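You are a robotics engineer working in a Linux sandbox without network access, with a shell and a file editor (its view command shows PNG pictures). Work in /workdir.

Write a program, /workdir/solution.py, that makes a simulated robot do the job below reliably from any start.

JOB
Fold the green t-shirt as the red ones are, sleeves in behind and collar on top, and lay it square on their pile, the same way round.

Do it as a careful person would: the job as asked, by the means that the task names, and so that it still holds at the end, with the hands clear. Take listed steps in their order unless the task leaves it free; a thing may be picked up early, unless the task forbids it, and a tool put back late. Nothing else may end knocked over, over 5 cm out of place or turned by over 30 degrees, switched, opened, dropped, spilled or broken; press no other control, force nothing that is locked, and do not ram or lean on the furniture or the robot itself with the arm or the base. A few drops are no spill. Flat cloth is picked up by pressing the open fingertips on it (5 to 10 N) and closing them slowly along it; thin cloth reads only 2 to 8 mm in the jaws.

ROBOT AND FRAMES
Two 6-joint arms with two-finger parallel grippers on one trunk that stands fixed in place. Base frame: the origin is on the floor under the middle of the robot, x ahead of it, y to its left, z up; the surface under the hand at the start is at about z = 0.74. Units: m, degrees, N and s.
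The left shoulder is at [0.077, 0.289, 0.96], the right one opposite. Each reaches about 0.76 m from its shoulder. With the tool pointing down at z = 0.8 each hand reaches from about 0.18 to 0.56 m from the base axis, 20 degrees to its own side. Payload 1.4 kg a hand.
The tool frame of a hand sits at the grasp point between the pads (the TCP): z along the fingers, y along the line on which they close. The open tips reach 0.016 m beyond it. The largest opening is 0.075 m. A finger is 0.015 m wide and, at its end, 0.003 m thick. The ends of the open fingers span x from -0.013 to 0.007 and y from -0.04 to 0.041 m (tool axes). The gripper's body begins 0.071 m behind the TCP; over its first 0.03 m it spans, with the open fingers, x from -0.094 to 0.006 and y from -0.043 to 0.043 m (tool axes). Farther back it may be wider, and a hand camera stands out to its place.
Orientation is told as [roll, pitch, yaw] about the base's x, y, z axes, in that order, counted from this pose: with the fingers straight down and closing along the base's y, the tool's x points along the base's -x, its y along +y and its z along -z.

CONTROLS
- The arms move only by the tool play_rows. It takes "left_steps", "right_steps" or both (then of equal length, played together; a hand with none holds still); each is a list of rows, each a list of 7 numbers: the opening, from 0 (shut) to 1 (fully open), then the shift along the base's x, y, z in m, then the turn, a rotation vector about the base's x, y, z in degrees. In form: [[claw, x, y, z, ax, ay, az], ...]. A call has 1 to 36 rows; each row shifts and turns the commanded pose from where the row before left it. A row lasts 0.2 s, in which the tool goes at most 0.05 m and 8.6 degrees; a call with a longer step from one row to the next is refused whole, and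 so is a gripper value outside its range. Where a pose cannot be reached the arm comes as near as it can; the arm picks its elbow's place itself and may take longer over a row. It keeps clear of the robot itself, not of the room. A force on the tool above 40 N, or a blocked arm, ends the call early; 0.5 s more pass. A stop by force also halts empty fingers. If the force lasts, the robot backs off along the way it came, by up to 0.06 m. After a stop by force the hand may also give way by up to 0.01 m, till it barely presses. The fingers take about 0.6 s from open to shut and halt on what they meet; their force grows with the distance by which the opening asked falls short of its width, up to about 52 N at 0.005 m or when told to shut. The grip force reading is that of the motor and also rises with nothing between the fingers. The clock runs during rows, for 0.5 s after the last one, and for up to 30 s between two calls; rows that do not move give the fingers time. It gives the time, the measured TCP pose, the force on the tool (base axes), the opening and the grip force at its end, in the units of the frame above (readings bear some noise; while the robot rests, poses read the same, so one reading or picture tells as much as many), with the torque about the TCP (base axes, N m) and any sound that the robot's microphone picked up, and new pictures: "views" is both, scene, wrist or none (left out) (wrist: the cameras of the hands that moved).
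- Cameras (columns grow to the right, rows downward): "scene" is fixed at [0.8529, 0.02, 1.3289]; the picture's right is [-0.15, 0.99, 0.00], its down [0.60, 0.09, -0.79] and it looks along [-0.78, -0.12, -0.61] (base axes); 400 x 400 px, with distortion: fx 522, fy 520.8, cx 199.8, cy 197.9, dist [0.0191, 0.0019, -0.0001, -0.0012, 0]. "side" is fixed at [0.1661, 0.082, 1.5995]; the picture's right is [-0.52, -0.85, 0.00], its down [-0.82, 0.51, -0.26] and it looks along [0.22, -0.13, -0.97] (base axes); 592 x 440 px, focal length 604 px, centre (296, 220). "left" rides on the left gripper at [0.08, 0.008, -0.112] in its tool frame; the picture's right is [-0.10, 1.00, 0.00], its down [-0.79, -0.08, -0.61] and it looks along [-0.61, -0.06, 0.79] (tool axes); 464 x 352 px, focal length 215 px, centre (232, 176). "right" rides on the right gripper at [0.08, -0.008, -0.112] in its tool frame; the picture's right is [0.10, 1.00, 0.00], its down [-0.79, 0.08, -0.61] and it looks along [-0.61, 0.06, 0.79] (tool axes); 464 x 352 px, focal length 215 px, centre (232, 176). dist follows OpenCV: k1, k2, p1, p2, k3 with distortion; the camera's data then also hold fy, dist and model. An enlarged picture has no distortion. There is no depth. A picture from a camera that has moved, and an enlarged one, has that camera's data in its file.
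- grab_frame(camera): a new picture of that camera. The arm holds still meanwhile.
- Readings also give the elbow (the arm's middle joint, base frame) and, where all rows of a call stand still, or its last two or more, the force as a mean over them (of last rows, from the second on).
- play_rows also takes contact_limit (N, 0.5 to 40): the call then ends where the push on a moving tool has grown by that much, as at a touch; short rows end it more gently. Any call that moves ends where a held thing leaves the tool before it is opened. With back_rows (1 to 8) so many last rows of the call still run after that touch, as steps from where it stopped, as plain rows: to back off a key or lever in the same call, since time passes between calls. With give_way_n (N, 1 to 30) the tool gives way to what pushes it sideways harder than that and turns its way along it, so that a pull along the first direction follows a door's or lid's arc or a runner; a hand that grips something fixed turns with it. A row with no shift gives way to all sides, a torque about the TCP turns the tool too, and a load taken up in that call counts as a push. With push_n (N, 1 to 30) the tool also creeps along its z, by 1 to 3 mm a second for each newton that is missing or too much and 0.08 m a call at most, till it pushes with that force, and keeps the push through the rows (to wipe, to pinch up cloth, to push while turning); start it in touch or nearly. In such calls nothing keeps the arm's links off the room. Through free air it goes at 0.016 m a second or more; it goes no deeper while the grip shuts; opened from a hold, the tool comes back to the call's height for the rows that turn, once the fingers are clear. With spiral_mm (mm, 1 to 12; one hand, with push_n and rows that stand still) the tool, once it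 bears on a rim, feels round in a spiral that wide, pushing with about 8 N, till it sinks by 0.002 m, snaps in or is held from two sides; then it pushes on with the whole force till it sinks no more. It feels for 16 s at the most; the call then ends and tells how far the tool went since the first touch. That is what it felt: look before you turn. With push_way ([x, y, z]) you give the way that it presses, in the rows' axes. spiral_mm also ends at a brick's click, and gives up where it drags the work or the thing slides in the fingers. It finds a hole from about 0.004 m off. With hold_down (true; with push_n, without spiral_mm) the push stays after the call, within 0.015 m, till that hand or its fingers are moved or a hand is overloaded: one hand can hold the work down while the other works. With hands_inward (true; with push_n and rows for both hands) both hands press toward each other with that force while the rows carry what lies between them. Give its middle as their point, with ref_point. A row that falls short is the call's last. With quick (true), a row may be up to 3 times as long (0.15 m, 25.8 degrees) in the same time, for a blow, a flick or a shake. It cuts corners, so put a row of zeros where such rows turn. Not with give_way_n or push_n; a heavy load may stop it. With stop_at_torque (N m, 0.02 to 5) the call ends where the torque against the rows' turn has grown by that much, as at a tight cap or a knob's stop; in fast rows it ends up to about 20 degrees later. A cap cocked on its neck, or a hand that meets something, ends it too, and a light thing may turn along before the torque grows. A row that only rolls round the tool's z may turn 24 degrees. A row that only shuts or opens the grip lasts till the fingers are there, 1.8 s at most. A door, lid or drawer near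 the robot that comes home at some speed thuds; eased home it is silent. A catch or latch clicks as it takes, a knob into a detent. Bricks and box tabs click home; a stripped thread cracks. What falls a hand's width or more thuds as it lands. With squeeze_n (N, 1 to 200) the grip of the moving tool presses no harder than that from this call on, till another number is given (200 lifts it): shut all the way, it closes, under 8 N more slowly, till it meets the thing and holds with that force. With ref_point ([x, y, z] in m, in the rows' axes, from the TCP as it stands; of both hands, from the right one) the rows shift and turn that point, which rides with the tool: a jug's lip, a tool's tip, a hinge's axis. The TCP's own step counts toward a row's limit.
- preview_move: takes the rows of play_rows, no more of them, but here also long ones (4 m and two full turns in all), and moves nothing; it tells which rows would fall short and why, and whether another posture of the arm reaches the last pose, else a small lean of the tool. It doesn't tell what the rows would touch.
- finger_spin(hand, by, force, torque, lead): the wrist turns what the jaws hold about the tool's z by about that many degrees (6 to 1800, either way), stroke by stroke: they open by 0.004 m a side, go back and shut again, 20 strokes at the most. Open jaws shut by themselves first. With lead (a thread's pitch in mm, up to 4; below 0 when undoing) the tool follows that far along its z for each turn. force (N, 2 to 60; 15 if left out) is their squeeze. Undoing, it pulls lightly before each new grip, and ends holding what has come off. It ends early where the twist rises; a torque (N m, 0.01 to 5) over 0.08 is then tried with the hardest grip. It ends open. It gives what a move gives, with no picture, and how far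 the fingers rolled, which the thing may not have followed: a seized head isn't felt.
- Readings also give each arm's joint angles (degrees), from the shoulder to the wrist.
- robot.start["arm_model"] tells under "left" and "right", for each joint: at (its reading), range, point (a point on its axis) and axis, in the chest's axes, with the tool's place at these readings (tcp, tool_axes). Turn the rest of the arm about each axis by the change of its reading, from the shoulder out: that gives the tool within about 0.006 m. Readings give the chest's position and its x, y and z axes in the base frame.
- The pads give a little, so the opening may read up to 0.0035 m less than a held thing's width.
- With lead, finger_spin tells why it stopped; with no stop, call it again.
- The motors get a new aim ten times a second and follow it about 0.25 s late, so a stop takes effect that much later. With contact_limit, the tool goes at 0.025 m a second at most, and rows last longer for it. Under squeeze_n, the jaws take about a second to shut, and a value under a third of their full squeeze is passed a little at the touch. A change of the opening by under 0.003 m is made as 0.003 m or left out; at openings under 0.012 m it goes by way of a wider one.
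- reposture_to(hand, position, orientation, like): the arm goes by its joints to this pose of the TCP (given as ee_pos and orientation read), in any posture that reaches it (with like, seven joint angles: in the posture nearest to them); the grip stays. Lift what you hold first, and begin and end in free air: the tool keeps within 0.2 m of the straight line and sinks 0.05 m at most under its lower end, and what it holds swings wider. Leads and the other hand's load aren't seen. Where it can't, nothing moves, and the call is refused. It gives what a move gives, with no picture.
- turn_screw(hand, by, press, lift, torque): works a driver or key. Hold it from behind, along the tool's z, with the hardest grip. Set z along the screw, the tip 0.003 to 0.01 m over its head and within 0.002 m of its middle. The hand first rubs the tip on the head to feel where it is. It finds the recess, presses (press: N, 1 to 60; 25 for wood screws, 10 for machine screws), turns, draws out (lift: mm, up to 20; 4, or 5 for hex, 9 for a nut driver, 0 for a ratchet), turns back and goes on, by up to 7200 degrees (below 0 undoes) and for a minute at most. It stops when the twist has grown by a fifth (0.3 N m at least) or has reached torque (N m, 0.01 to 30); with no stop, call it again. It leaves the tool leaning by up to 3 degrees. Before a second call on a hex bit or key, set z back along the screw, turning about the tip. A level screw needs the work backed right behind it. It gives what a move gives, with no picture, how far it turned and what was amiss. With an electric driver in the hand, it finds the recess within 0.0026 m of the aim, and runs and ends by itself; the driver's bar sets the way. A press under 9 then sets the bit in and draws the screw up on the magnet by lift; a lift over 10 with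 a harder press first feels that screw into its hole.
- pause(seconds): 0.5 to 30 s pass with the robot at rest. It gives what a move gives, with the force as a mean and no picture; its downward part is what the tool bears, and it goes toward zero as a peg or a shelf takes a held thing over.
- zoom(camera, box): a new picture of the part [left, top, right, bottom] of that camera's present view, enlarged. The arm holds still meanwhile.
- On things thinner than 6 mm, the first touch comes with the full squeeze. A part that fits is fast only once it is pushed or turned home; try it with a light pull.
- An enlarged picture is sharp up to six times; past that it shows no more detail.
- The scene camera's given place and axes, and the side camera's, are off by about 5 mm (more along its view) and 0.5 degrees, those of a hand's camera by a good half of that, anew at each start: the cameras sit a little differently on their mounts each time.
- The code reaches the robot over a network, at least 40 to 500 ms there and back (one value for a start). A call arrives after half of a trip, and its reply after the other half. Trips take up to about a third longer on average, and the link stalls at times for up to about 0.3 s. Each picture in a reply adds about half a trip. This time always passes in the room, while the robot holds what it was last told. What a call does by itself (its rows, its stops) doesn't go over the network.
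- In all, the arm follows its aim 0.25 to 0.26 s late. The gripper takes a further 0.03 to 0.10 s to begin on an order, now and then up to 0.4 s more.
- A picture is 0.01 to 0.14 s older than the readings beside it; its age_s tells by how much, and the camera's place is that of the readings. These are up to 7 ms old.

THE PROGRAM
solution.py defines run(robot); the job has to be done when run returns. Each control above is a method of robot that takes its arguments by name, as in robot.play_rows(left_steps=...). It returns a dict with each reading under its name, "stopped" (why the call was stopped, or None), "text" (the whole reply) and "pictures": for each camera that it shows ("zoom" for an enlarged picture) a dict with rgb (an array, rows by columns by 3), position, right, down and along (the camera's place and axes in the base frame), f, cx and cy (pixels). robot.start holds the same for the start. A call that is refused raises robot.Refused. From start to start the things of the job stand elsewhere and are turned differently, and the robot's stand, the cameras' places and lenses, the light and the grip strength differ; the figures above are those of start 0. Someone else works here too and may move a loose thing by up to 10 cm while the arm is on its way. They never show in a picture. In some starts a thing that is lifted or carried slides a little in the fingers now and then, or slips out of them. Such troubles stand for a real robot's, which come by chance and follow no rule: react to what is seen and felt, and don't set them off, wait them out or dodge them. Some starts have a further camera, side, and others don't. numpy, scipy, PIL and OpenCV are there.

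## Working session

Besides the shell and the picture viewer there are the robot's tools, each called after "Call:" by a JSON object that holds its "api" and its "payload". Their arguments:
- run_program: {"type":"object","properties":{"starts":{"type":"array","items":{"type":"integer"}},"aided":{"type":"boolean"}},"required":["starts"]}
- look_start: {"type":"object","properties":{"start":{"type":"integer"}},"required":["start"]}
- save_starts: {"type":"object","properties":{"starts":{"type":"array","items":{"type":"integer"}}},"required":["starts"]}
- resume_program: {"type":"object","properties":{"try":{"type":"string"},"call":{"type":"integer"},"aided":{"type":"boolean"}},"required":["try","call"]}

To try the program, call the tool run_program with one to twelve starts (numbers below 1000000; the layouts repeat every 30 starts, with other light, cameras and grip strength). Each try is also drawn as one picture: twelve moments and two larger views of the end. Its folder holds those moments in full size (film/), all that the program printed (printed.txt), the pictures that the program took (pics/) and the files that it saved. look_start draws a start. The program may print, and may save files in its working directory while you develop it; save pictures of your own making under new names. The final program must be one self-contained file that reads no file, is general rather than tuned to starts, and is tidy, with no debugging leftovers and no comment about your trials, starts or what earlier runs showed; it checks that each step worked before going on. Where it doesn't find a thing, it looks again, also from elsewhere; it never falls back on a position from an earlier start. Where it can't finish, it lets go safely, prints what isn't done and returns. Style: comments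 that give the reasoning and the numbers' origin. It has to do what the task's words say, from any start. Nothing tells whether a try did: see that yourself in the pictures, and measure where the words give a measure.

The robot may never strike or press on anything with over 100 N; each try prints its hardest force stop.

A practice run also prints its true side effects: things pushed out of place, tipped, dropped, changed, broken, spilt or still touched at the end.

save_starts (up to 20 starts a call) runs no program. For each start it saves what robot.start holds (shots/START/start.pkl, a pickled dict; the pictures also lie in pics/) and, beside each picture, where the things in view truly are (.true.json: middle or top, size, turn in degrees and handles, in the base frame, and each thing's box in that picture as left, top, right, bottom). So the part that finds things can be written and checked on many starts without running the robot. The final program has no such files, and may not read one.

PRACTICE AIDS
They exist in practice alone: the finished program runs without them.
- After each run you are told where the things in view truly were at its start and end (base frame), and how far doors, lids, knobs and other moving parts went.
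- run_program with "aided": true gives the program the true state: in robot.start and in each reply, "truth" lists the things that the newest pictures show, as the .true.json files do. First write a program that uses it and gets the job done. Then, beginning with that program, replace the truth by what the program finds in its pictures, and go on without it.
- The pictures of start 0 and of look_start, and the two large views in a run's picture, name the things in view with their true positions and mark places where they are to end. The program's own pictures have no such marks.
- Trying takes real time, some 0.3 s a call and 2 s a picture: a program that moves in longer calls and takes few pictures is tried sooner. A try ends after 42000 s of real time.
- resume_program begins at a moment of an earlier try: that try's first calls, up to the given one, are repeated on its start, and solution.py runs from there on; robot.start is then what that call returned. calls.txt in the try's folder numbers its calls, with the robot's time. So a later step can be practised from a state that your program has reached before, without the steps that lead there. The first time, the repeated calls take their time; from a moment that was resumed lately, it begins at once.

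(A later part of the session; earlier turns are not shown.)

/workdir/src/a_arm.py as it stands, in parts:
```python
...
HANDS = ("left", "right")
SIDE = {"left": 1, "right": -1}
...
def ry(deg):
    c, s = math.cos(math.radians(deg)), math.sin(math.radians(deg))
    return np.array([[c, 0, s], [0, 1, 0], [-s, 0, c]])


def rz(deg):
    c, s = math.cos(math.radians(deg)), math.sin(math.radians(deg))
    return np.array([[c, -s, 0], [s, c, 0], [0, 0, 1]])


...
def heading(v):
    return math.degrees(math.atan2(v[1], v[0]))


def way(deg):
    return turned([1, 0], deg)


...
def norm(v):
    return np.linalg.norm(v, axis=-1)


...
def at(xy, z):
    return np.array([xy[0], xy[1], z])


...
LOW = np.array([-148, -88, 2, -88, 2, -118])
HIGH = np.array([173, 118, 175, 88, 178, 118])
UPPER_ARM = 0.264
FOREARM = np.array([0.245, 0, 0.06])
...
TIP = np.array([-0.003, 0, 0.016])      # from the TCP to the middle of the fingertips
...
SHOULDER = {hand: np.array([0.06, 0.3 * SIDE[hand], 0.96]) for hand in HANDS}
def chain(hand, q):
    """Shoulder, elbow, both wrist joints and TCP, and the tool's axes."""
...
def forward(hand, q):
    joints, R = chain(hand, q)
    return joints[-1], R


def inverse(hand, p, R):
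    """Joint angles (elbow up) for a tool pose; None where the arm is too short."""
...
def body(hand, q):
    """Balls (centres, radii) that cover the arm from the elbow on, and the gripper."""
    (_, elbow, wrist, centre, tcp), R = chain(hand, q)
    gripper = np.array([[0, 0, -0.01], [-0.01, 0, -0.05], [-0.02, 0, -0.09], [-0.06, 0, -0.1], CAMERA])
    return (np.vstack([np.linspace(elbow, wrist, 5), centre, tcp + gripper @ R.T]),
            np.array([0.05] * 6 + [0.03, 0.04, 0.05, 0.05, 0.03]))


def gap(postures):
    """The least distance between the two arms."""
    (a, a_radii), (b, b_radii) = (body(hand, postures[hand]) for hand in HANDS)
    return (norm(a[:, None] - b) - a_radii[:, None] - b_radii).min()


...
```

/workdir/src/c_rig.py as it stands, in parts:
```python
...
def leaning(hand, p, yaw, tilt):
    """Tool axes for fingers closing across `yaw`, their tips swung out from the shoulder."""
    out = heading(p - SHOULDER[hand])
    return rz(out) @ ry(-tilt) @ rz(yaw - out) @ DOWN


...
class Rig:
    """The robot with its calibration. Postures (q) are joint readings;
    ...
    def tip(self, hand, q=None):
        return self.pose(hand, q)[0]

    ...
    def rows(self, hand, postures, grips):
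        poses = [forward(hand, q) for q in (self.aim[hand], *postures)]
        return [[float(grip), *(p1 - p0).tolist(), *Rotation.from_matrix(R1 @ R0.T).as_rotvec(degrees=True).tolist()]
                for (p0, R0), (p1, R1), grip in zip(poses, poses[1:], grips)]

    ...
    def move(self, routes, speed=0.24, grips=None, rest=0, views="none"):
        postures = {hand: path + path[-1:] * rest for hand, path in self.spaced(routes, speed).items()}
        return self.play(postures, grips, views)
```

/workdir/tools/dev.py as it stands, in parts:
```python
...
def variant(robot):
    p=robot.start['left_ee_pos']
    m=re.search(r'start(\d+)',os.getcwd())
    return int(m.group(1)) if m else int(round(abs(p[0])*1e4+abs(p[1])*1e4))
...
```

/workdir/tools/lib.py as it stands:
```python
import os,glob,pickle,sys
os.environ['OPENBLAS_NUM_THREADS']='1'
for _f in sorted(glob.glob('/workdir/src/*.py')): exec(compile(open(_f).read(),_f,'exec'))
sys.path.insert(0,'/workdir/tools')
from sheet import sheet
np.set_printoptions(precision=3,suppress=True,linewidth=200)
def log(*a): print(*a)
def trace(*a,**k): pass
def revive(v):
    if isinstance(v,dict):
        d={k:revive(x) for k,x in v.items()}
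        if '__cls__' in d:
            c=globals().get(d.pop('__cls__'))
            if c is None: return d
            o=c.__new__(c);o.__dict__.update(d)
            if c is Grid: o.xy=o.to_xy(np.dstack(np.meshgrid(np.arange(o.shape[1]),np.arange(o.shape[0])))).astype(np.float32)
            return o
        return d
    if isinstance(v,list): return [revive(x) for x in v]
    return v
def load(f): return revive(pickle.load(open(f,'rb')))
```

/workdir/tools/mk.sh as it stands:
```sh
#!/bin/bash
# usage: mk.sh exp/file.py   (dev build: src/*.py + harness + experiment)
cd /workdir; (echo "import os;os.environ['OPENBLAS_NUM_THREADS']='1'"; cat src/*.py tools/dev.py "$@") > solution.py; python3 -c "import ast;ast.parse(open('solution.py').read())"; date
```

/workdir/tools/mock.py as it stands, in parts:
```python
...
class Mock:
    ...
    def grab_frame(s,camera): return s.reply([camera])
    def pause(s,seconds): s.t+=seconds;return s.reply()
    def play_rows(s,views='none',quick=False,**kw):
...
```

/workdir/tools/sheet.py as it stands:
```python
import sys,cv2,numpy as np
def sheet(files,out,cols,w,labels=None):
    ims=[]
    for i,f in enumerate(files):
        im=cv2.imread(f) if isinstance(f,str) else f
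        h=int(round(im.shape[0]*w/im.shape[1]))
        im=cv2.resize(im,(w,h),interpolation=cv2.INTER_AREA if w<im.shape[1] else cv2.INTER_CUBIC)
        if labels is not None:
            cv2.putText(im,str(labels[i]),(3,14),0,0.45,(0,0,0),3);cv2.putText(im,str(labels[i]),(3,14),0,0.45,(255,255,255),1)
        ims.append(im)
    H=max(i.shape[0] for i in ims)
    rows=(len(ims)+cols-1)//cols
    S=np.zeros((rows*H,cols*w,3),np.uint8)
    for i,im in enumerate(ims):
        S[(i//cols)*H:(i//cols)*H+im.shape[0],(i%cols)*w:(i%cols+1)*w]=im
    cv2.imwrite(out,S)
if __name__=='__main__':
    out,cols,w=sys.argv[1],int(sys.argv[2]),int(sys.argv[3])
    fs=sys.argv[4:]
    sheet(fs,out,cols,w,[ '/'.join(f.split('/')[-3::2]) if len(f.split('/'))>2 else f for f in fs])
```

View /workdir/v/a.jpg

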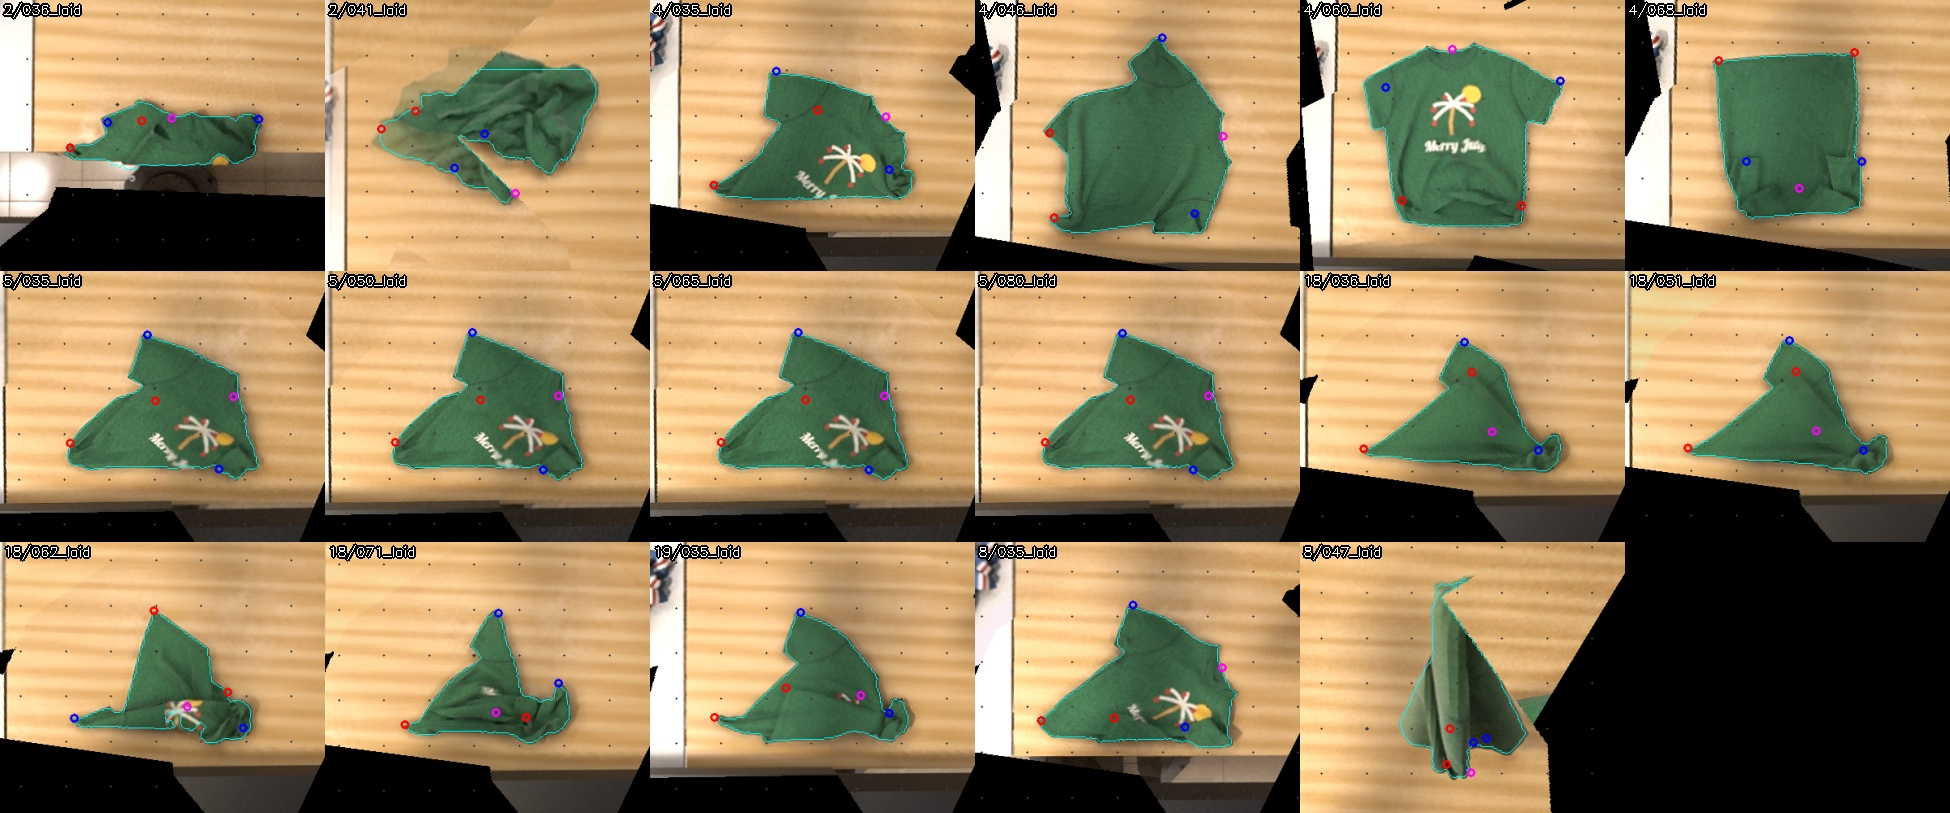

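```bash
cd /workdir && grep -v '^   T\|stretch' runs/010_start5/log.txt | sed -n '/^35 /,/^50 /p' | cut -c1-330; echo; grep -h -o "row [0-9]*: [^;]*;" runs/010_start*/log.txt | sed 's/row [0-9]*: //' | sort | uniq -c; grep -h "would meet" runs/010_start*/log.txt | cut -c1-150 | awk 'NR%4==0'
```

```text
35 [79.5|881] play_rows l6:[0.357 0.201 1.234] F[-1.8, -2.2, -3.5] w0.0 r6:[ 0.394 -0.074  1.115] F[-2.1, -1.4, -2.4] w0.0
   # laid 2 0.0812
   # pair sl [[ 0.222 -0.142]
 [ 0.52   0.016]] [np.True_, np.False_, np.True_, np.True_, np.True_]
36 [81.8|885] play_rows l6:[0.498 0.008 0.853] F[-9.7, 5.2, -2.2] w0.0249 r6:[ 0.24  -0.155  0.852] F[4.3, 3.7, -0.4] w0.0249
37 [83.2|890] play_rows l16:[0.501 0.008 0.792] F[-8.6, 6.2, 0.6] w0.0249 r16:[ 0.239 -0.154  0.795] F[0.6, -0.7, 1.0] w0.0249 |!! right hand out of reach, approached as far as the arm can: row 2 (row 2: the arm would meet the robot's body; short by 0.011 m and 0.0 degrees)
38 [84.5|900] play_rows l14:[0.505 0.01  0.775] F[11.0, -8.1, -1.3] w0.0249 r14:[ 0.239 -0.154  0.795] F[-0.1, -0.4, 0.6] w0.0249 |!! right hand out of reach, approached as far as the arm can: row 1 (row 1: the arm would meet the robot's body; short by 0.029 m and 0.0 degrees)
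39 [85.5|910] play_rows l13:[0.501 0.01  0.763] F[14.4, -8.5, -0.5] w0.0249 r13:[ 0.239 -0.154  0.795] F[0.7, 0.1, 0.9] w0.0249 |!! right hand out of reach, approached as far as the arm can: row 1 (row 1: the arm would meet the robot's body; short by 0.036 m and 0.0 degrees)
40 [86.4|930] play_rows l12:[0.504 0.009 0.762] F[6.1, -3.8, -0.5] w0.0249 r12:[ 0.239 -0.154  0.795] F[0.3, -0.1, 1.3] w0.0249 |!! right hand out of reach, approached as far as the arm can: row 1 (row 1: the arm would meet the robot's body; short by 0.041 m and 0.0 degrees)
   # pinched {'left': (array([0.508, 0.013, 0.745]), array([0.507, 0.013]), 21, 9.0, 0.0249), 'right': (array([ 0.236, -0.147,  0.783]), array([ 0.234, -0.148]), 117, 0.0, 0.0249)}
41 [89.3|951] play_rows l10:[0.631 0.159 1.146] F[0.5, -0.6, 0.1] w0.0249 r10:[ 0.632 -0.166  1.131] F[4.7, 2.7, 1.6] w0.0249
42 [90.2|953] play_rows l1:[0.631 0.173 1.148] F[-10.4, 1.2, -8.2] w0.0249 r1:[ 0.634 -0.181  1.132] F[10.1, 4.0, 5.8] w0.0249
43 [91.4|954] play_rows l1:[0.632 0.189 1.143] F[7.1, -1.3, 4.3] w0.0249 r1:[ 0.634 -0.195  1.133] F[11.4, 4.4, 6.0] w0.0249
44 [92.6|955] play_rows l1:[0.632 0.204 1.146] F[-4.4, -0.7, -3.2] w0.0249 r1:[ 0.634 -0.21   1.132] F[12.5, 3.6, 6.0] w0.0249
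45 [93.6|957] play_rows l1:[0.633 0.219 1.143] F[5.0, -0.3, 3.1] w0.0249 r1:[ 0.633 -0.225  1.139] F[7.0, 2.3, 5.1] w0.0249
46 [94.6|958] play_rows l1:[0.633 0.234 1.147] F[-8.9, -0.6, -6.5] w0.0249 r1:[ 0.634 -0.239  1.133] F[5.8, 2.1, 3.5] w0.0249
47 [95.5|960] play_rows l1:[0.633 0.25  1.145] F[-9.6, -2.3, -6.5] w0.0249 r1:[ 0.634 -0.254  1.131] F[12.8, 3.9, 7.5] w0.0249
48 [98.7|968] play_rows l12:[0.25  0.228 0.766] F[1.9, 0.9, 3.2] w0.0249 r12:[ 0.25  -0.237  0.764] F[1.9, -2.2, 4.6] w0.0249 |!! right hand out of reach, approached as far as the arm can: row 12 (row 12: the arm would meet the robot's body; short by 0.004 m and 0.0 degrees)
49 [100.7|995] play_rows l6:[0.246 0.228 0.846] F[0.4, 0.8, -5.0] w0.0449 r6:[ 0.247 -0.238  0.839] F[1.9, -0.3, -4.4] w0.0449
50 [102.7|999] play_rows l6:[0.356 0.203 1.232] F[-1.8, -1.5, -2.8] w0.0 r6:[ 0.391 -0.077  1.112] F[-0.6, -1.9, -1.9] w0.0

     10 the arm would meet the other arm;
     31 the arm would meet the robot's body;
41 [90.0|1174] play_rows l12:[ 0.463 -0.018  0.763] F[-9.3, 6.4, 0.9] w0.0454 r12:[ 0.239 -0.185  0.813] F[-0.6, 0.4, 1.6] w0.0452 |!! right hand out 
38 [75.3|929] play_rows l4:[0.285 0.169 0.96 ] F[-0.7, -0.2, 0.7] w0.034 r4:[0.357 0.012 0.941] F[-0.8, 0.0, 1.3] w0.034 |!! left hand out of reach, a
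44 [94.4|1145] play_rows l6:[0.257 0.117 0.769] F[0.3, 1.0, 0.1] w0.0446 r6:[ 0.245 -0.224  0.765] F[2.0, -0.2, -1.3] w0.045 |!! left hand out of reac
52 [109.9|1284] play_rows l9:[0.355 0.053 0.89 ] F[-5.6, 5.5, -1.0] w0.0036 r9:[ 0.502 -0.003  0.926] F[-8.4, -6.7, -3.8] w0.0016 |!! left hand out of
38 [84.5|900] play_rows l14:[0.505 0.01  0.775] F[11.0, -8.1, -1.3] w0.0249 r14:[ 0.239 -0.154  0.795] F[-0.1, -0.4, 0.6] w0.0249 |!! right hand out o
52 [106.5|1005] play_rows l16:[0.5   0.007 0.792] F[-11.5, 6.1, 0.6] w0.0249 r16:[ 0.234 -0.155  0.802] F[-1.0, -1.1, 1.2] w0.0249 |!! right hand out 
63 [130.8|1083] play_rows l29:[0.25  0.231 0.764] F[1.0, 1.7, 3.1] w0.0249 r29:[ 0.248 -0.238  0.765] F[0.4, 0.3, -0.7] w0.0249 |!! right hand out of 
70 [141.8|1144] play_rows l12:[0.503 0.007 0.762] F[-9.1, 5.4, 0.5] w0.0249 r12:[ 0.238 -0.152  0.801] F[0.7, 0.3, 0.7] w0.0249 |!! right hand out of 
44 [93.0|1098] play_rows l5:[0.264 0.115 0.771] F[0.7, -0.9, 0.5] w0.0446 r5:[ 0.247 -0.225  0.765] F[-1.7, -1.0, -1.1] w0.045 |!! left hand out of re
```

```bash
cd /workdir && grep -il preview runs/*/*.txt exp/* old/* 2>/dev/null | head; grep -h -A6 -i preview runs/004_start0/printed.txt | cut -c1-900 | head -30; grep -h "other arm" runs/010_start*/log.txt | cut -c1-330 | head -4
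```

```text
runs/004_start0/calls.txt
36 [73.4|924] play_rows l10:[0.285 0.169 0.96 ] F[1.8, 0.6, 2.0] w0.034 r10:[0.36  0.009 0.948] F[-4.0, -5.0, -0.3] w0.034 |!! left hand out of reach, approached as far as the arm can: row 7 (row 7: the arm would meet the other arm; short by 0.028 m and 15.0 degrees) |!! right hand out of reach, approached as far as the arm can:
37 [74.3|926] play_rows l4:[0.285 0.169 0.96 ] F[0.3, 0.0, 0.1] w0.034 r4:[0.36  0.008 0.948] F[0.2, -0.6, 0.5] w0.034 |!! left hand out of reach, approached as far as the arm can: row 1 (row 1: the arm would meet the other arm; short by 0.028 m and 15.0 degrees) |!! right hand out of reach, approached as far as the arm can: row
38 [75.3|929] play_rows l4:[0.285 0.169 0.96 ] F[-0.7, -0.2, 0.7] w0.034 r4:[0.357 0.012 0.941] F[-0.8, 0.0, 1.3] w0.034 |!! left hand out of reach, approached as far as the arm can: row 1 (row 1: the arm would meet the other arm; short by 0.032 m and 18.0 degrees) |!! right hand out of reach, approached as far as the arm can: r
49 [106.8|1244] play_rows l14:[0.26  0.108 0.837] F[-4.0, 2.5, -2.5] w0.0036 r14:[0.452 0.108 0.849] F[0.7, 0.8, -0.3] w0.0016 |!! left hand out of reach, approached as far as the arm can: row 3 (row 3: the arm would meet the other arm; short by 0.032 m and 3.0 degrees)
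```

```bash
cd /workdir && ls runs/010_start21 runs/010_start21/film; python3 tools/sheet.py v/a.jpg 4 480 runs/010_start21/film/*.png
```

```text
runs/010_start21:
calls.txt
film
film.png
log.txt
pics
printed.txt
s_023_hung_scene.jpg
solution.py
tr_016_room.pkl
tr_027_trail.pkl
tr_036_laid.pkl
tr_044_laid.pkl

runs/010_start21/film:
00_0s.png
01_6s.png
02_17s.png
03_21s.png
04_30s.png
05_43s.png
06_43s.png
07_55s.png
08_60s.png
09_68s.png
10_83s.png
11_86s.png
```

```bash
cd /workdir && cat > exp/e7.py <<'E'
@guarded
def run(robot):
    V=variant(robot);rng=np.random.default_rng(V);rig=Rig(robot);rig.calibration.SAG=0
    raw=robot._r
    rig.move({h:[np.array([-10,10,90,75,90,0.])] for h in HANDS},0.45)
    out=[]
    def ok(q): return q is not None and (q>LOW+3).all() and (q<HIGH-3).all() and q[2]>20
    def Q(h,p,R):
        q=inverse(h,p-R@TIP,R)
        return q if ok(q) else None
    def lead(h,q): return [rig.aim[h]+(q-rig.aim[h])*k for k in (0.25,0.5,0.75)]
    while len(out)<450:
        if len(out)%5<2:
            h=HANDS[rng.integers(2)];y=SIDE[h]*rng.uniform(-0.15,0.6);z=rng.choice([0.74,0.75,rng.uniform(0.74,1.05)])
            p=np.array([0.22,y,z]);yaw=heading(p-SHOULDER[h])+rng.uniform(-110,110);tilt=rng.choice([0,0,rng.uniform(-25,40)])
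            R=leaning(h,p,yaw,tilt);qs=[]
            for x in np.arange(0.36,0.09,-0.009):
                q=Q(h,np.array([x,y,z]),R)
                if q is None: break
                qs.append(q)
            if len(qs)<16: continue
            P={h:lead(h,qs[0])+qs}
        else:
            c=np.array([rng.uniform(0.3,0.6),rng.uniform(-0.2,0.2)]);a=rng.uniform(-10,190);P={}
            z0=rng.choice([0.74,0.78,rng.uniform(0.74,1.1)])
            for h in HANDS:
                d=way(a)*SIDE[h];z=z0+rng.choice([0,0,rng.uniform(0,0.1)]);p=at(c+0.1*d,z)
                R=leaning(h,p,heading(p-SHOULDER[h])+rng.uniform(-105,105),rng.choice([0,0,rng.uniform(0,40)]))
                P[h]=[Q(h,at(c+s*d,z),R) for s in np.arange(0.17,0.02,-0.005)]
            if any(q is None for h in HANDS for q in P[h]): continue
            P={h:lead(h,P[h][0])+P[h] for h in HANDS}
        g=float(rng.choice([0,0.6,1]))
        try:
            r=raw.preview_move(**{h+'_steps':rig.rows(h,P[h],[g]*len(P[h])) for h in P})
        except Exception as e:
            out.append((P,g,'ERR '+str(e)));continue
        out.append((P,g,r['text']))
    pickle.dump(dict(out=out,aim=rig.aim),open('prev.pkl','wb'))
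E
cat >> tools/mock.py <<'E'
E
python3 - <<'E'
m=open('/workdir/tools/mock.py').read()
m=m.replace("    def pause(","    def preview_move(s,**kw): return dict(text='fine')\n    def pause(")
open('/workdir/tools/mock.py','w').write(m)
E
tools/mk.sh exp/e7.py; python3 tools/mock.py 0 v | tail
```

```text
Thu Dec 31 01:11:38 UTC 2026
1 [1.2|0] play_rows l3:[0.35  0.351 0.993] F[0, 0, 0] w0.075 r3:[ 0.35  -0.351  0.993] F[0, 0, 0] w0.075

time 1.2000000000000002 calls 1 cpu 3.464662923
```

Call:
{"api": "run_program", "payload": {"starts": [0,1,3,21]}}

```text
start 0: the program ran to its end; ended at 51 s after 451 calls; force stops 0; side effects: none; picture: runs/011_start0/film.png
truly, at the start (base frame, m): green t-shirt middle [0.445, 0.033, 0.767], its own corners (two of the hem, then the upper outer ends) [[0.434, 0.119, 0.742], [0.435, 0.077, 0.742], [0.497, -0.016, 0.741], [0.393, 0.094, 0.751]], the middle of its top edge [0.438, 0.127, 0.743], 24% lying open; folded red t-shirt middle [0.41, -0.431, 0.771], turned -89.0 degrees; folded red t-shirt middle [0.42, -0.427, 0.75], turned -91.0 degrees
truly, at the end (base frame, m): green t-shirt middle [0.445, 0.033, 0.767], its own corners (two of the hem, then the upper outer ends) [[0.434, 0.119, 0.742], [0.435, 0.077, 0.742], [0.497, -0.016, 0.741], [0.393, 0.094, 0.751]], the middle of its top edge [0.438, 0.127, 0.743], 24% lying open; folded red t-shirt middle [0.41, -0.431, 0.771], turned -89.0 degrees; folded red t-shirt middle [0.42, -0.427, 0.75], turned -91.0 degrees

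start 1: the program ran to its end; ended at 176 s after 451 calls; force stops 0; side effects: none; picture: runs/011_start1/film.png
truly, at the start (base frame, m): green t-shirt middle [0.377, -0.067, 0.767], its own corners (two of the hem, then the upper outer ends) [[0.355, 0.018, 0.742], [0.362, -0.024, 0.742], [0.434, -0.11, 0.741], [0.318, -0.012, 0.751]], the middle of its top edge [0.359, 0.025, 0.743], 24% lying open; folded red t-shirt middle [0.36, -0.481, 0.771], turned -89.0 degrees; folded red t-shirt middle [0.37, -0.477, 0.75], turned -91.0 degrees
truly, at the end (base frame, m): green t-shirt middle [0.377, -0.067, 0.767], its own corners (two of the hem, then the upper outer ends) [[0.355, 0.018, 0.742], [0.362, -0.024, 0.742], [0.434, -0.11, 0.741], [0.318, -0.012, 0.751]], the middle of its top edge [0.359, 0.025, 0.743], 24% lying open; folded red t-shirt middle [0.36, -0.481, 0.771], turned -89.0 degrees; folded red t-shirt middle [0.37, -0.477, 0.75], turned -91.0 degrees

start 3: the program ran to its end; ended at 91 s after 451 calls; force stops 0; side effects: none; picture: runs/011_start3/film.png
truly, at the start (base frame, m): green t-shirt middle [0.383, -0.029, 0.767], its own corners (two of the hem, then the upper outer ends) [[0.382, 0.058, 0.742], [0.378, 0.016, 0.742], [0.428, -0.084, 0.741], [0.339, 0.038, 0.751]], the middle of its top edge [0.387, 0.064, 0.743], 24% lying open; folded red t-shirt middle [0.41, -0.431, 0.771], turned -89.0 degrees; folded red t-shirt middle [0.42, -0.427, 0.75], turned -91.0 degrees
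truly, at the end (base frame, m): green t-shirt middle [0.383, -0.029, 0.767], its own corners (two of the hem, then the upper outer ends) [[0.382, 0.058, 0.742], [0.378, 0.016, 0.742], [0.428, -0.084, 0.741], [0.339, 0.038, 0.751]], the middle of its top edge [0.387, 0.064, 0.743], 24% lying open; folded red t-shirt middle [0.41, -0.431, 0.771], turned -89.0 degrees; folded red t-shirt middle [0.42, -0.427, 0.75], turned -91.0 degrees

start 21: the program ran to its end; ended at 40 s after 451 calls; force stops 0; side effects: none; picture: runs/011_start21/film.png
truly, at the start (base frame, m): green t-shirt middle [0.409, -0.04, 0.767], its own corners (two of the hem, then the upper outer ends) [[0.399, 0.046, 0.742], [0.4, 0.004, 0.742], [0.46, -0.09, 0.741], [0.359, 0.022, 0.751]], the middle of its top edge [0.404, 0.053, 0.743], 24% lying open; folded red t-shirt middle [0.41, -0.431, 0.771], turned -89.0 degrees
truly, at the end (base frame, m): green t-shirt middle [0.409, -0.04, 0.767], its own corners (two of the hem, then the upper outer ends) [[0.399, 0.046, 0.742], [0.4, 0.004, 0.742], [0.46, -0.09, 0.741], [0.359, 0.022, 0.751]], the middle of its top edge [0.404, 0.053, 0.743], 24% lying open; folded red t-shirt middle [0.41, -0.431, 0.771], turned -89.0 degrees; folded red t-shirt middle [0.42, -0.427, 0.75], turned -91.0 degrees
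```

```bash
cd /workdir; python3 - <<'E'
import pickle
d=pickle.load(open('runs/011_start0/prev.pkl','rb'))
for k in (0,1,2,3,4,7): print(k,list(d['out'][k][0]),d['out'][k][2][:520],'\n')
E
```

```text
0 ['right'] right hand would fall short: row 21, 22, 23, 24, 25, 26, 27, 28, 29 (row 21: the arm would meet the robot's body; short by 0.01 m and 0.0 degrees; no clear posture reaches the last pose from here) 

1 ['left'] left hand would fall short: row 21, 22 (row 21: the arm would meet the robot's body; short by 0.004 m and 0.0 degrees; no clear posture reaches the last pose from here; it does with the tool turned by [4.0, 12.0, 7.0] degrees about the base axes) 

2 ['left', 'right'] every row is in reach 

3 ['left', 'right'] right hand would fall short: row 4, 5, 6, 7, 8 (row 4: the arm would meet the robot's body; short by 0.024 m and 3.0 degrees; another posture of the arm reaches the last pose) 

4 ['left', 'right'] left hand would fall short: row 4, 5, 6, 7, 8, 9, 10, 11, 12, 13, 14, 15, 16, 17 (row 4: the arm would meet the robot's body; short by 0.062 m and 13.0 degrees; another posture of the arm reaches the last pose) 

7 ['left', 'right'] every row is in reach 
```

```bash
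cd /workdir && cat > tools/fitbody.py <<'E'
exec(open('/workdir/tools/lib.py').read())
from scipy.optimize import least_squares
def frames(h,q):
    R=rz(-SIDE[h]*q[0]);sh=SHOULDER[h]+0.02*R[:,0];R=R@ry(q[1]);el=sh+UPPER_ARM*R[:,2];R3=R@ry(q[2]-90);wr=el+R3@FOREARM;R4=R3@ry(q[3])
    (s_,e_,w_,c,t),Rt=chain(h,q)
    return [(wr,R3),(c,R4),(t,Rt)]
B=[];A=[];Bf=[];Af=[]
for f in glob.glob('/workdir/runs/011_*/prev.pkl'):
    for P,g,t in pickle.load(open(f,'rb'))['out']:
        m=re.findall(r'(\w+) hand would fall short: row ([\d, ]+) \(row (\d+): ([^;]*); short by ([\d.]+)',t)
        n=len(next(iter(P.values())))
        if not m:
            if 'every row' in t: (Af if len(P)==2 else Bf).append(({h:P[h][-1] for h in P},g))
            continue
        hand,_,row,why,short=min(m,key=lambda x:int(x[2]));row=int(row)
        if row<6: continue
        mid={h:(P[h][row-1]+P[h][row-2])/2 for h in P}
        if 'body' in why: B.append(({hand:mid[hand]},g))
        elif 'other' in why and len(P)==2: A.append((mid,g))
print(len(B),len(A),len(Bf),len(Af))
def stack(D,h=None):
    F=[frames(h or next(iter(d)),d[h or next(iter(d))]) for d,g in D]
    return [(np.array([f[k][0] for f in F]),np.array([f[k][1] for f in F])) for k in range(3)]
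pickle.dump(dict(B=stack(B),Bf=stack(Bf),AL=stack(A,'left'),AR=stack(A,'right'),AfL=stack(Af,'left'),AfR=stack(Af,'right'),gB=[g for _,g in B],gA=[g for _,g in A],rawB=B,rawA=A),open('/workdir/data/body.pkl','wb'))
old=np.array([gap(d) for d,g in A]);print('old gap at contact',np.percentile(old,[1,10,50,90,99]))
for z0,z1 in ((0.7,0.76),(0.76,0.85),(0.85,0.95),(0.95,1.2)):
    rows=[]
    for d,g in B:
        h=next(iter(d));p,R=forward(h,d[h]);p=p+R@TIP
        if z0<p[2]<=z1 and R[2,2]<-0.999: rows.append((heading(-R[:,0]),p[0],p[1]))
    rows=np.array(rows)
    if len(rows): print(z0,[(a,round(float(np.median(rows[m,1])),3),round(float(rows[m,1].max()),3)) for a in range(0,181,20) for m in [abs(abs(rows[:,0])-a)<10] if m.any()])
E
python3 tools/fitbody.py
```

```text
557 220 163 557
old gap at contact [-0.066 -0.045  0.002  0.034  0.06 ]
0.7 [(0, 0.175, 0.203), (20, 0.193, 0.203), (40, 0.211, 0.238), (60, 0.22, 0.221), (80, 0.229, 0.23), (100, 0.234, 0.247), (120, 0.256, 0.265), (140, 0.274, 0.274), (160, 0.265, 0.274)]
0.76 [(0, 0.175, 0.22), (20, 0.184, 0.193), (40, 0.193, 0.211), (60, 0.211, 0.22), (80, 0.211, 0.229), (100, 0.22, 0.238), (120, 0.22, 0.265), (140, 0.238, 0.247), (160, 0.202, 0.202)]
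0.85 [(0, 0.126, 0.13), (20, 0.126, 0.148), (40, 0.13, 0.166), (60, 0.157, 0.202), (80, 0.18, 0.202), (100, 0.202, 0.202), (120, 0.175, 0.175)]
0.95 [(60, 0.166, 0.166)]
```

```bash
cd /workdir && cat > tools/fitbody2.py <<'E'
exec(open('/workdir/tools/lib.py').read())
from scipy.optimize import least_squares
D=pickle.load(open('/workdir/data/body.pkl','rb'))
# balls: frame, centre, radius, mirrored in y
init=[(0,[0,0,0],.04,0),(0,[-.06,0,0],.04,0),(0,[-.12,0,0],.04,0),(0,[-.18,0,0],.04,0),(1,[0,0,0],.04,0),(1,[0,0,.04],.04,0),
 (2,[0,0,-.0],.02,0),(2,[-.005,.03,-.05],.02,1),(2,[-.07,.03,-.09],.02,1),(2,[-.044,0,-.13],.04,0),(2,[-.01,.04,-.09],.02,1),(2,[.06,0,-.11],.01,0)]
x0=np.r_[np.ravel([b[1]+[b[2]] for b in init]),0.13,0.88,0.96,0.0]
def balls(x,F):
    C=[];r=[]
    for k,b in enumerate(init):
        c=x[4*k:4*k+3]
        for s in ((1,-1) if b[3] else (0,)):
            C.append(F[b[0]][0]+F[b[0]][1]@(c*[1,s,1]));r.append(x[4*k+3])
    return np.stack(C,1),np.array(r)
def smin(d,t): return -t*np.log(np.exp(-(d-d.min(1,keepdims=True))/t).sum(1))+d.min(1)
def plat(x,F,t):
    C,r=balls(x,F);X,Z0,Z1=x[-4:-1]
    a=C[...,0]-X;b=np.maximum(Z0-C[...,2],C[...,2]-Z1)
    return smin(np.hypot(a.clip(0),b.clip(0))+np.maximum(a,b).clip(None,0)-r,t)
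def arms(x,L,R,t):
    a,r=balls(x,L);b,_=balls(x,R)
    return smin((norm(a[:,:,None]-b[:,None])-r[:,None]-r).reshape(len(a),-1),t)-x[-1]
def res(x,t): return np.r_[plat(x,D['B'],t),1.5*arms(x,D['AL'],D['AR'],t),plat(x,D['Bf'],t).clip(None,0),arms(x,D['AfL'],D['AfR'],t).clip(None,0),(x-x0)*0.15]
x=x0.copy()
for t in (0.004,0.002,0.0005):
    x=least_squares(res,x,args=(t,),loss='soft_l1',f_scale=0.004,max_nfev=40).x
for k,b in enumerate(init): print(b[0],b[3],x[4*k:4*k+4])
print(x[-4:]);P=[0.5,2,10,50,90,98,99.5]
print('plat',np.percentile(plat(x,D['B'],1e-5),P));print('arms',np.percentile(arms(x,D['AL'],D['AR'],1e-5),P))
print('free',np.percentile(plat(x,D['Bf'],1e-5),[0,2,10]),np.percentile(arms(x,D['AfL'],D['AfR'],1e-5),[0,2,10]))
np.save('/workdir/data/bodyx.npy',x)
E
python3 tools/fitbody2.py
```

```text
0 0 [ 0.01  -0.    -0.109  0.016]
0 0 [-0.06  -0.     0.    -0.015]
0 0 [-0.122 -0.    -0.111  0.031]
0 0 [-0.184  0.    -0.008  0.022]
1 0 [-0.     0.    -0.    -0.175]
1 0 [-0.168 -0.     0.303  0.036]
2 0 [0.037 0.    0.111 0.019]
2 1 [ 0.019  0.052 -0.081  0.017]
2 1 [-0.095  0.067 -0.141  0.028]
2 0 [-0.103 -0.    -0.29   0.033]
2 1 [-0.037  0.163 -0.14   0.027]
2 0 [-0.097  0.    -0.039  0.033]
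[ 0.304  0.839  0.82  -0.019]
plat [-0.022 -0.019 -0.007  0.     0.007  0.051  0.074]
arms [-0.021 -0.016 -0.006  0.007  0.028  0.037  0.05 ]
free [-0.022 -0.007 -0.001] [-0.036 -0.022 -0.013]
```

```bash
cd /workdir && cat > /tmp/t.py <<'E'
exec(open('/workdir/tools/lib.py').read())
D=pickle.load(open('/workdir/data/body.pkl','rb'))
t,R=D['B'][2];tip=t+R@TIP
im=np.full((600,1500,3),255,np.uint8)
yaw=np.degrees(np.arctan2(-R[:,1,0],-R[:,0,0]));tilt=np.degrees(np.arcsin(R[:,0,2]))
sg=np.array([SIDE[next(iter(d))] for d,g in D['rawB']])
for i in range(len(t)):
    if tip[i,2]<0.76 and abs(R[i,2,2])>0.999: cv2.circle(im,(int(250+yaw[i]*1.3),int(600-(tip[i,0]-0.1)*2500)),3,(0,0,255) if sg[i]>0 else (255,0,0),-1 if abs(tip[i,1])<0.35 else 1)
    c=D['B'][1][0][i]
    cv2.circle(im,(int(500+(c[0])*1500),int(600-(c[2]-0.85)*1500)),2,(0,0,255) if abs(yaw[i])<45 else (0,160,0) if abs(yaw[i])<100 else (255,0,0),-1)
    cv2.circle(im,(int(1000+(c[0])*1500),int(300-(c[1])*450)),2,(0,0,255) if abs(yaw[i])<45 else (0,160,0) if abs(yaw[i])<100 else (255,0,0),-1)
for x in np.arange(0.1,0.35,0.05):
    cv2.line(im,(0,int(600-(x-.1)*2500)),(500,int(600-(x-.1)*2500)),(200,200,200));cv2.line(im,(int(500+x*1500),0),(int(500+x*1500),600),(200,200,200));cv2.line(im,(int(1000+x*1500),0),(int(1000+x*1500),600),(200,200,200))
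for z in np.arange(0.9,1.25,0.05): cv2.line(im,(500,int(600-(z-.85)*1500)),(1000,int(600-(z-.85)*1500)),(200,200,200))
for a in range(-180,181,45): cv2.line(im,(int(250+a*1.3),0),(int(250+a*1.3),600),(200,200,200))
cv2.imwrite('/workdir/v/a.jpg',im)
E
python3 /tmp/t.py
```

```text
(no output)
```

View /workdir/v/a.jpg

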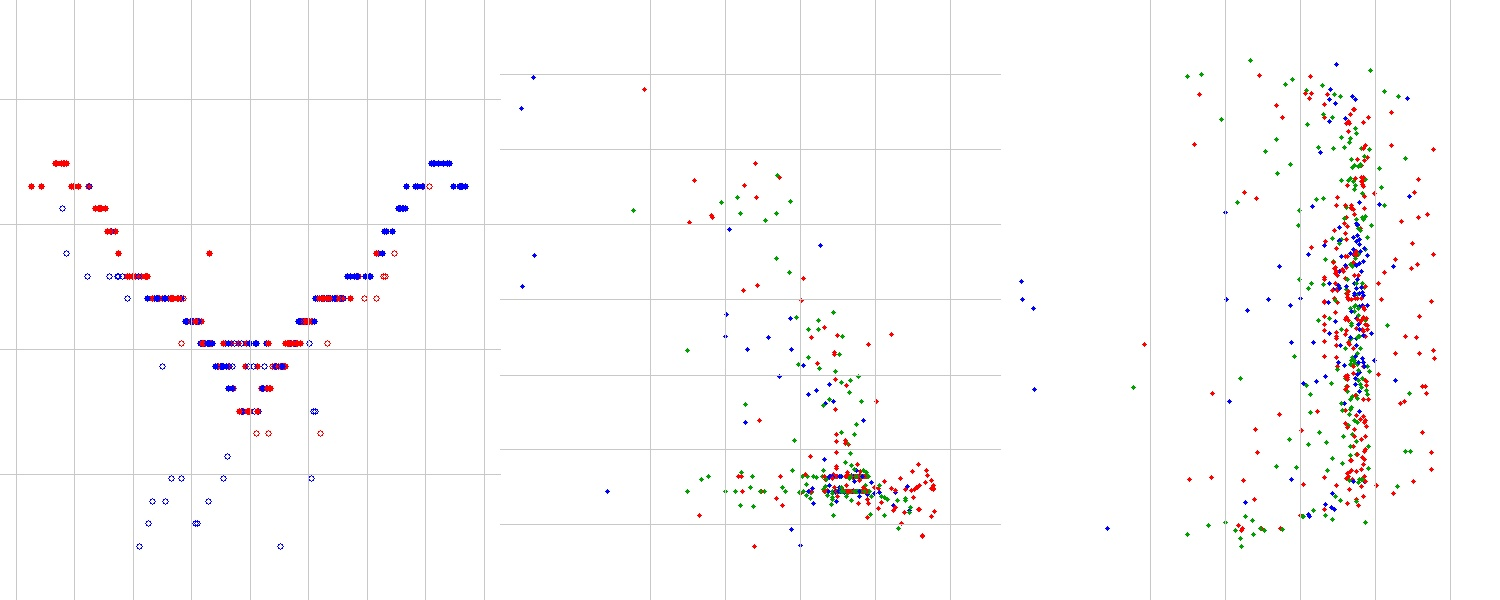

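```bash
cd /workdir && python3 - <<'E'
s=open('tools/fitbody2.py').read()
s=s.replace("""init=[(0,[0,0,0],.04,0),(0,[-.06,0,0],.04,0),(0,[-.12,0,0],.04,0),(0,[-.18,0,0],.04,0),(1,[0,0,0],.04,0),(1,[0,0,.04],.04,0),
 (2,[0,0,-.0],.02,0),(2,[-.005,.03,-.05],.02,1),(2,[-.07,.03,-.09],.02,1),(2,[-.044,0,-.13],.04,0),(2,[-.01,.04,-.09],.02,1),(2,[.06,0,-.11],.01,0)]""",
"""init=[(0,[0,0,0],.045,0),(0,[-.06,0,0],.04,0),(0,[-.12,0,0],.04,0),(0,[-.18,0,0],.04,0),(1,[0,0,0],.045,0),(1,[0,0,.04],.045,0),
 (2,[0,0,-.0],.025,0),(2,[-.02,.03,-.05],.025,1),(2,[-.075,.03,-.09],.03,1),(2,[-.044,0,-.13],.045,0),(2,[-.015,.03,-.09],.03,1),(2,[.06,0,-.11],.02,0)]""")
s=s.replace("0.13,0.88,0.96,0.0]","0.165,0.86,0.94,0.0,0.38]").replace("x[-4:-1]","x[-5:-2]").replace("-x[-1]","-x[-2]").replace("print(x[-4:])","print(x[-5:])")
s=s.replace("return smin(np.hypot(a.clip(0),b.clip(0))+np.maximum(a,b).clip(None,0)-r,t)","c=np.abs(C[...,1])-x[-1];v=np.stack([a,b,c],-1);return smin(norm(v.clip(0))+v.max(-1).clip(None,0)-r,t)")
s=s.replace("loss='soft_l1',f_scale=0.004","loss='linear'").replace("def res(x,t): return np.r_[plat(x,D['B'],t),1.5*arms(x,D['AL'],D['AR'],t),plat(x,D['Bf'],t).clip(None,0),arms(x,D['AfL'],D['AfR'],t).clip(None,0),(x-x0)*0.15]",
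"def rob(e,s=0.005): return np.sign(e)*s*np.sqrt(np.log1p((e/s)**2))\ndef res(x,t): return np.r_[rob(np.r_[plat(x,D['B'],t),1.5*arms(x,D['AL'],D['AR'],t),plat(x,D['Bf'],t).clip(None,0),arms(x,D['AfL'],D['AfR'],t).clip(None,0)]),(x-x0)*0.35]")
open('tools/fitbody2.py','w').write(s)
E
python3 tools/fitbody2.py
```

```text
0 0 [ 0.015 -0.    -0.034  0.01 ]
0 0 [-0.049  0.    -0.004  0.007]
0 0 [-0.131  0.     0.004  0.023]
0 0 [-0.18   0.    -0.004  0.044]
1 0 [-0.015 -0.     0.038  0.007]
1 0 [-0.02  -0.     0.116  0.017]
2 0 [0.015 0.    0.026 0.004]
2 1 [-0.008  0.038 -0.044  0.002]
2 1 [-0.084  0.039 -0.101  0.012]
2 0 [-0.039  0.    -0.145  0.006]
2 1 [-0.006  0.051 -0.11   0.001]
2 0 [ 0.066  0.    -0.101  0.001]
[0.178 0.867 0.911 0.001 0.448]
plat [-0.019 -0.013 -0.005 -0.     0.012  0.037  0.066]
arms [-0.014 -0.013 -0.005  0.006  0.03   0.046  0.056]
free [-0.025 -0.01  -0.001] [-0.03  -0.012 -0.004]
```

```bash
cd /workdir && python3 - <<'E'
s=open('tools/fitbody2.py').read()
a=s.index('def rob');b=s.index('x=x0.copy()')
s=s[:a]+'''def asym(e,k): return np.sign(e)*np.sqrt(np.sqrt(e*e+0.002**2)-0.002)*np.where(e>0,k,1)*0.1
def res(x,t): return np.r_[asym(plat(x,D['B'],t),2.5),1.5*asym(arms(x,D['AL'],D['AR'],t),3),asym(plat(x,D['Bf'],t).clip(None,0),1),asym(arms(x,D['AfL'],D['AfR'],t).clip(None,0),1),(x-x0)*np.r_[[0.6,0.6,0.6,1.0]*len(init),0.3,0.3,0.3,3,0.3]]
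'''+s[b:]
s+='''
e=arms(x,D['AL'],D['AR'],1e-5)
for i in np.argsort(-e)[:6]:
    d,g=D['rawA'][i];print(round(e[i],3),g,[(forward(h,d[h])[0],round(heading(-forward(h,d[h])[1][:,0])),round(math.degrees(math.acos(-forward(h,d[h])[1][2,2])))) for h in HANDS])
'''
open('tools/fitbody2.py','w').write(s)
E
python3 tools/fitbody2.py
```

```text
0 0 [ 0.024  0.    -0.026  0.022]
0 0 [-0.027  0.     0.005  0.014]
0 0 [-0.126  0.    -0.005  0.036]
0 0 [-0.136 -0.    -0.041  0.066]
1 0 [-0.007  0.     0.046  0.012]
1 0 [-0.009 -0.     0.114  0.026]
2 0 [-0.002 -0.     0.     0.021]
2 1 [-0.018  0.09  -0.082  0.014]
2 1 [-0.117  0.082 -0.097  0.019]
2 0 [-0.061  0.    -0.127  0.02 ]
2 1 [ 0.017  0.066 -0.131  0.016]
2 0 [ 0.076  0.    -0.126  0.02 ]
[ 0.23   0.913  0.944 -0.005  0.491]
plat [-0.034 -0.031 -0.022 -0.001  0.001  0.007  0.028]
arms [-0.032 -0.026 -0.018 -0.005  0.002  0.007  0.012]
free [-0.034 -0.031 -0.019] [-0.046 -0.028 -0.02 ]
0.016 0.6 [(array([0.341, 0.108, 0.878]), -46, 0), (array([ 0.426, -0.022,  0.813]), -27, 0)]
0.012 0.6 [(array([0.374, 0.118, 0.774]), 57, 18), (array([0.395, 0.002, 0.756]), 79, 0)]
0.01 1.0 [(array([0.455, 0.156, 0.838]), -115, 0), (array([ 0.391, -0.045,  0.796]), 60, 0)]
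0.009 0.6 [(array([ 0.435, -0.001,  0.796]), 40, 0), (array([ 0.256, -0.098,  0.796]), -28, 0)]
0.007 0.0 [(array([0.431, 0.229, 0.801]), 68, 0), (array([0.436, 0.111, 0.795]), 126, 18)]
0.006 0.0 [(array([0.342, 0.019, 0.753]), -91, 30), (array([ 0.367, -0.058,  0.756]), -62, 0)]
```

```bash
cd /workdir && python3 - <<'E'
s=open('tools/fitbody2.py').read()
a=s.index('init=');b=s.index('def balls')
s=s[:a]+'''init=[(0,[0,0,0],.035,0),(0,[-.06,0,0],.03,0),(0,[-.12,0,0],.03,0),(0,[-.18,0,0],.03,0),(1,[0,0,0],.035,0),(1,[0,0,.04],.035,0),
 (2,[0,0,-.0],.02,0),(2,[-.005,.035,-.04],.012,1),(2,[-.079,.047,-.1],.015,1),(2,[-.044,0,-.13],.04,0),(2,[-.009,.047,-.1],.015,1),(2,[.08,0,-.11],.01,0),(2,[-.044,.04,-.1],.022,1)]
x0=np.r_[np.ravel([b[1]+[b[2]] for b in init]),0.168,0.85,0.90,0.03,0.42]
'''+s[b:]
s=s.replace("def plat(x,F,t):\n    C,r=balls(x,F);","def plat(x,F,t):\n    C,r=balls(x,F);r=r.copy();r[-3]=-1;").replace("0.3,0.3,0.3,3,0.3]","1,1,1,0.1,0.3]").replace("[0.6,0.6,0.6,1.0]","[1.5,1.5,1.5,1.5]")
s+='''
e=plat(x,D['B'],1e-5)
for i in np.argsort(-e)[[0,3,6,9,12,15,18,21]]:
    d,g=D['rawB'][i];print(round(e[i],3),g,[(h,forward(h,d[h])[0],round(heading(-forward(h,d[h])[1][:,0])),round(math.degrees(math.acos(-forward(h,d[h])[1][2,2])))) for h in d])
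'''
open('tools/fitbody2.py','w').write(s)
E
python3 tools/fitbody2.py
```

```text
0 0 [0.043 0.    0.021 0.029]
0 0 [-0.064  0.    -0.011  0.018]
0 0 [-0.123 -0.     0.     0.026]
0 0 [-0.173  0.    -0.017  0.067]
1 0 [0.005 0.    0.031 0.015]
1 0 [-0.006 -0.     0.109  0.027]
2 0 [0.005 0.    0.029 0.017]
2 1 [ 0.017  0.043 -0.06   0.019]
2 1 [-0.1    0.06  -0.095  0.024]
2 0 [-0.056 -0.    -0.136  0.012]
2 1 [ 0.009  0.046 -0.138  0.01 ]
2 0 [ 0.088 -0.    -0.129  0.026]
2 1 [-0.034  0.044 -0.092  0.013]
[ 0.23   0.904  0.919 -0.008  0.494]
plat [-0.029 -0.025 -0.016 -0.008  0.     0.012  0.037]
arms [-0.032 -0.025 -0.017 -0.004  0.002  0.008  0.013]
free [-0.022 -0.018 -0.01 ] [-0.039 -0.032 -0.022]
0.018 0.6 [(array([0.422, 0.019, 0.901]), -45, 19), (array([ 0.319, -0.096,  0.988]), 138, 0)]
0.014 0.6 [(array([0.448, 0.088, 0.852]), -27, 9), (array([ 0.342, -0.066,  0.901]), 65, 0)]
0.011 0.6 [(array([ 0.299, -0.086,  0.756]), -25, 0), (array([ 0.42 , -0.118,  0.756]), -55, 0)]
0.009 0.0 [(array([0.404, 0.085, 0.958]), 75, 0), (array([ 0.381, -0.078,  0.915]), 66, 0)]
0.009 1.0 [(array([0.383, 0.023, 0.846]), 12, 0), (array([ 0.395, -0.122,  0.796]), 30, 0)]
0.008 1.0 [(array([0.455, 0.156, 0.838]), -115, 0), (array([ 0.391, -0.045,  0.796]), 60, 0)]
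0.098 1.0 [('left', array([ 0.093, -0.088,  1.058]), -138, 39)]
0.025 1.0 [('right', array([ 0.286, -0.056,  0.754]), -25, 24)]
0.014 1.0 [('right', array([ 0.293, -0.448,  0.753]), -14, 28)]
0.012 1.0 [('right', array([ 0.252, -0.495,  0.755]), -60, 17)]
0.011 0.6 [('left', array([0.293, 0.178, 0.764]), 23, 25)]
0.008 0.6 [('right', array([ 0.138, -0.529,  0.765]), -138, 21)]
0.007 0.0 [('right', array([ 0.226, -0.138,  0.756]), -61, 8)]
0.006 0.6 [('right', array([ 0.152, -0.354,  0.89 ]), 9, 9)]
```

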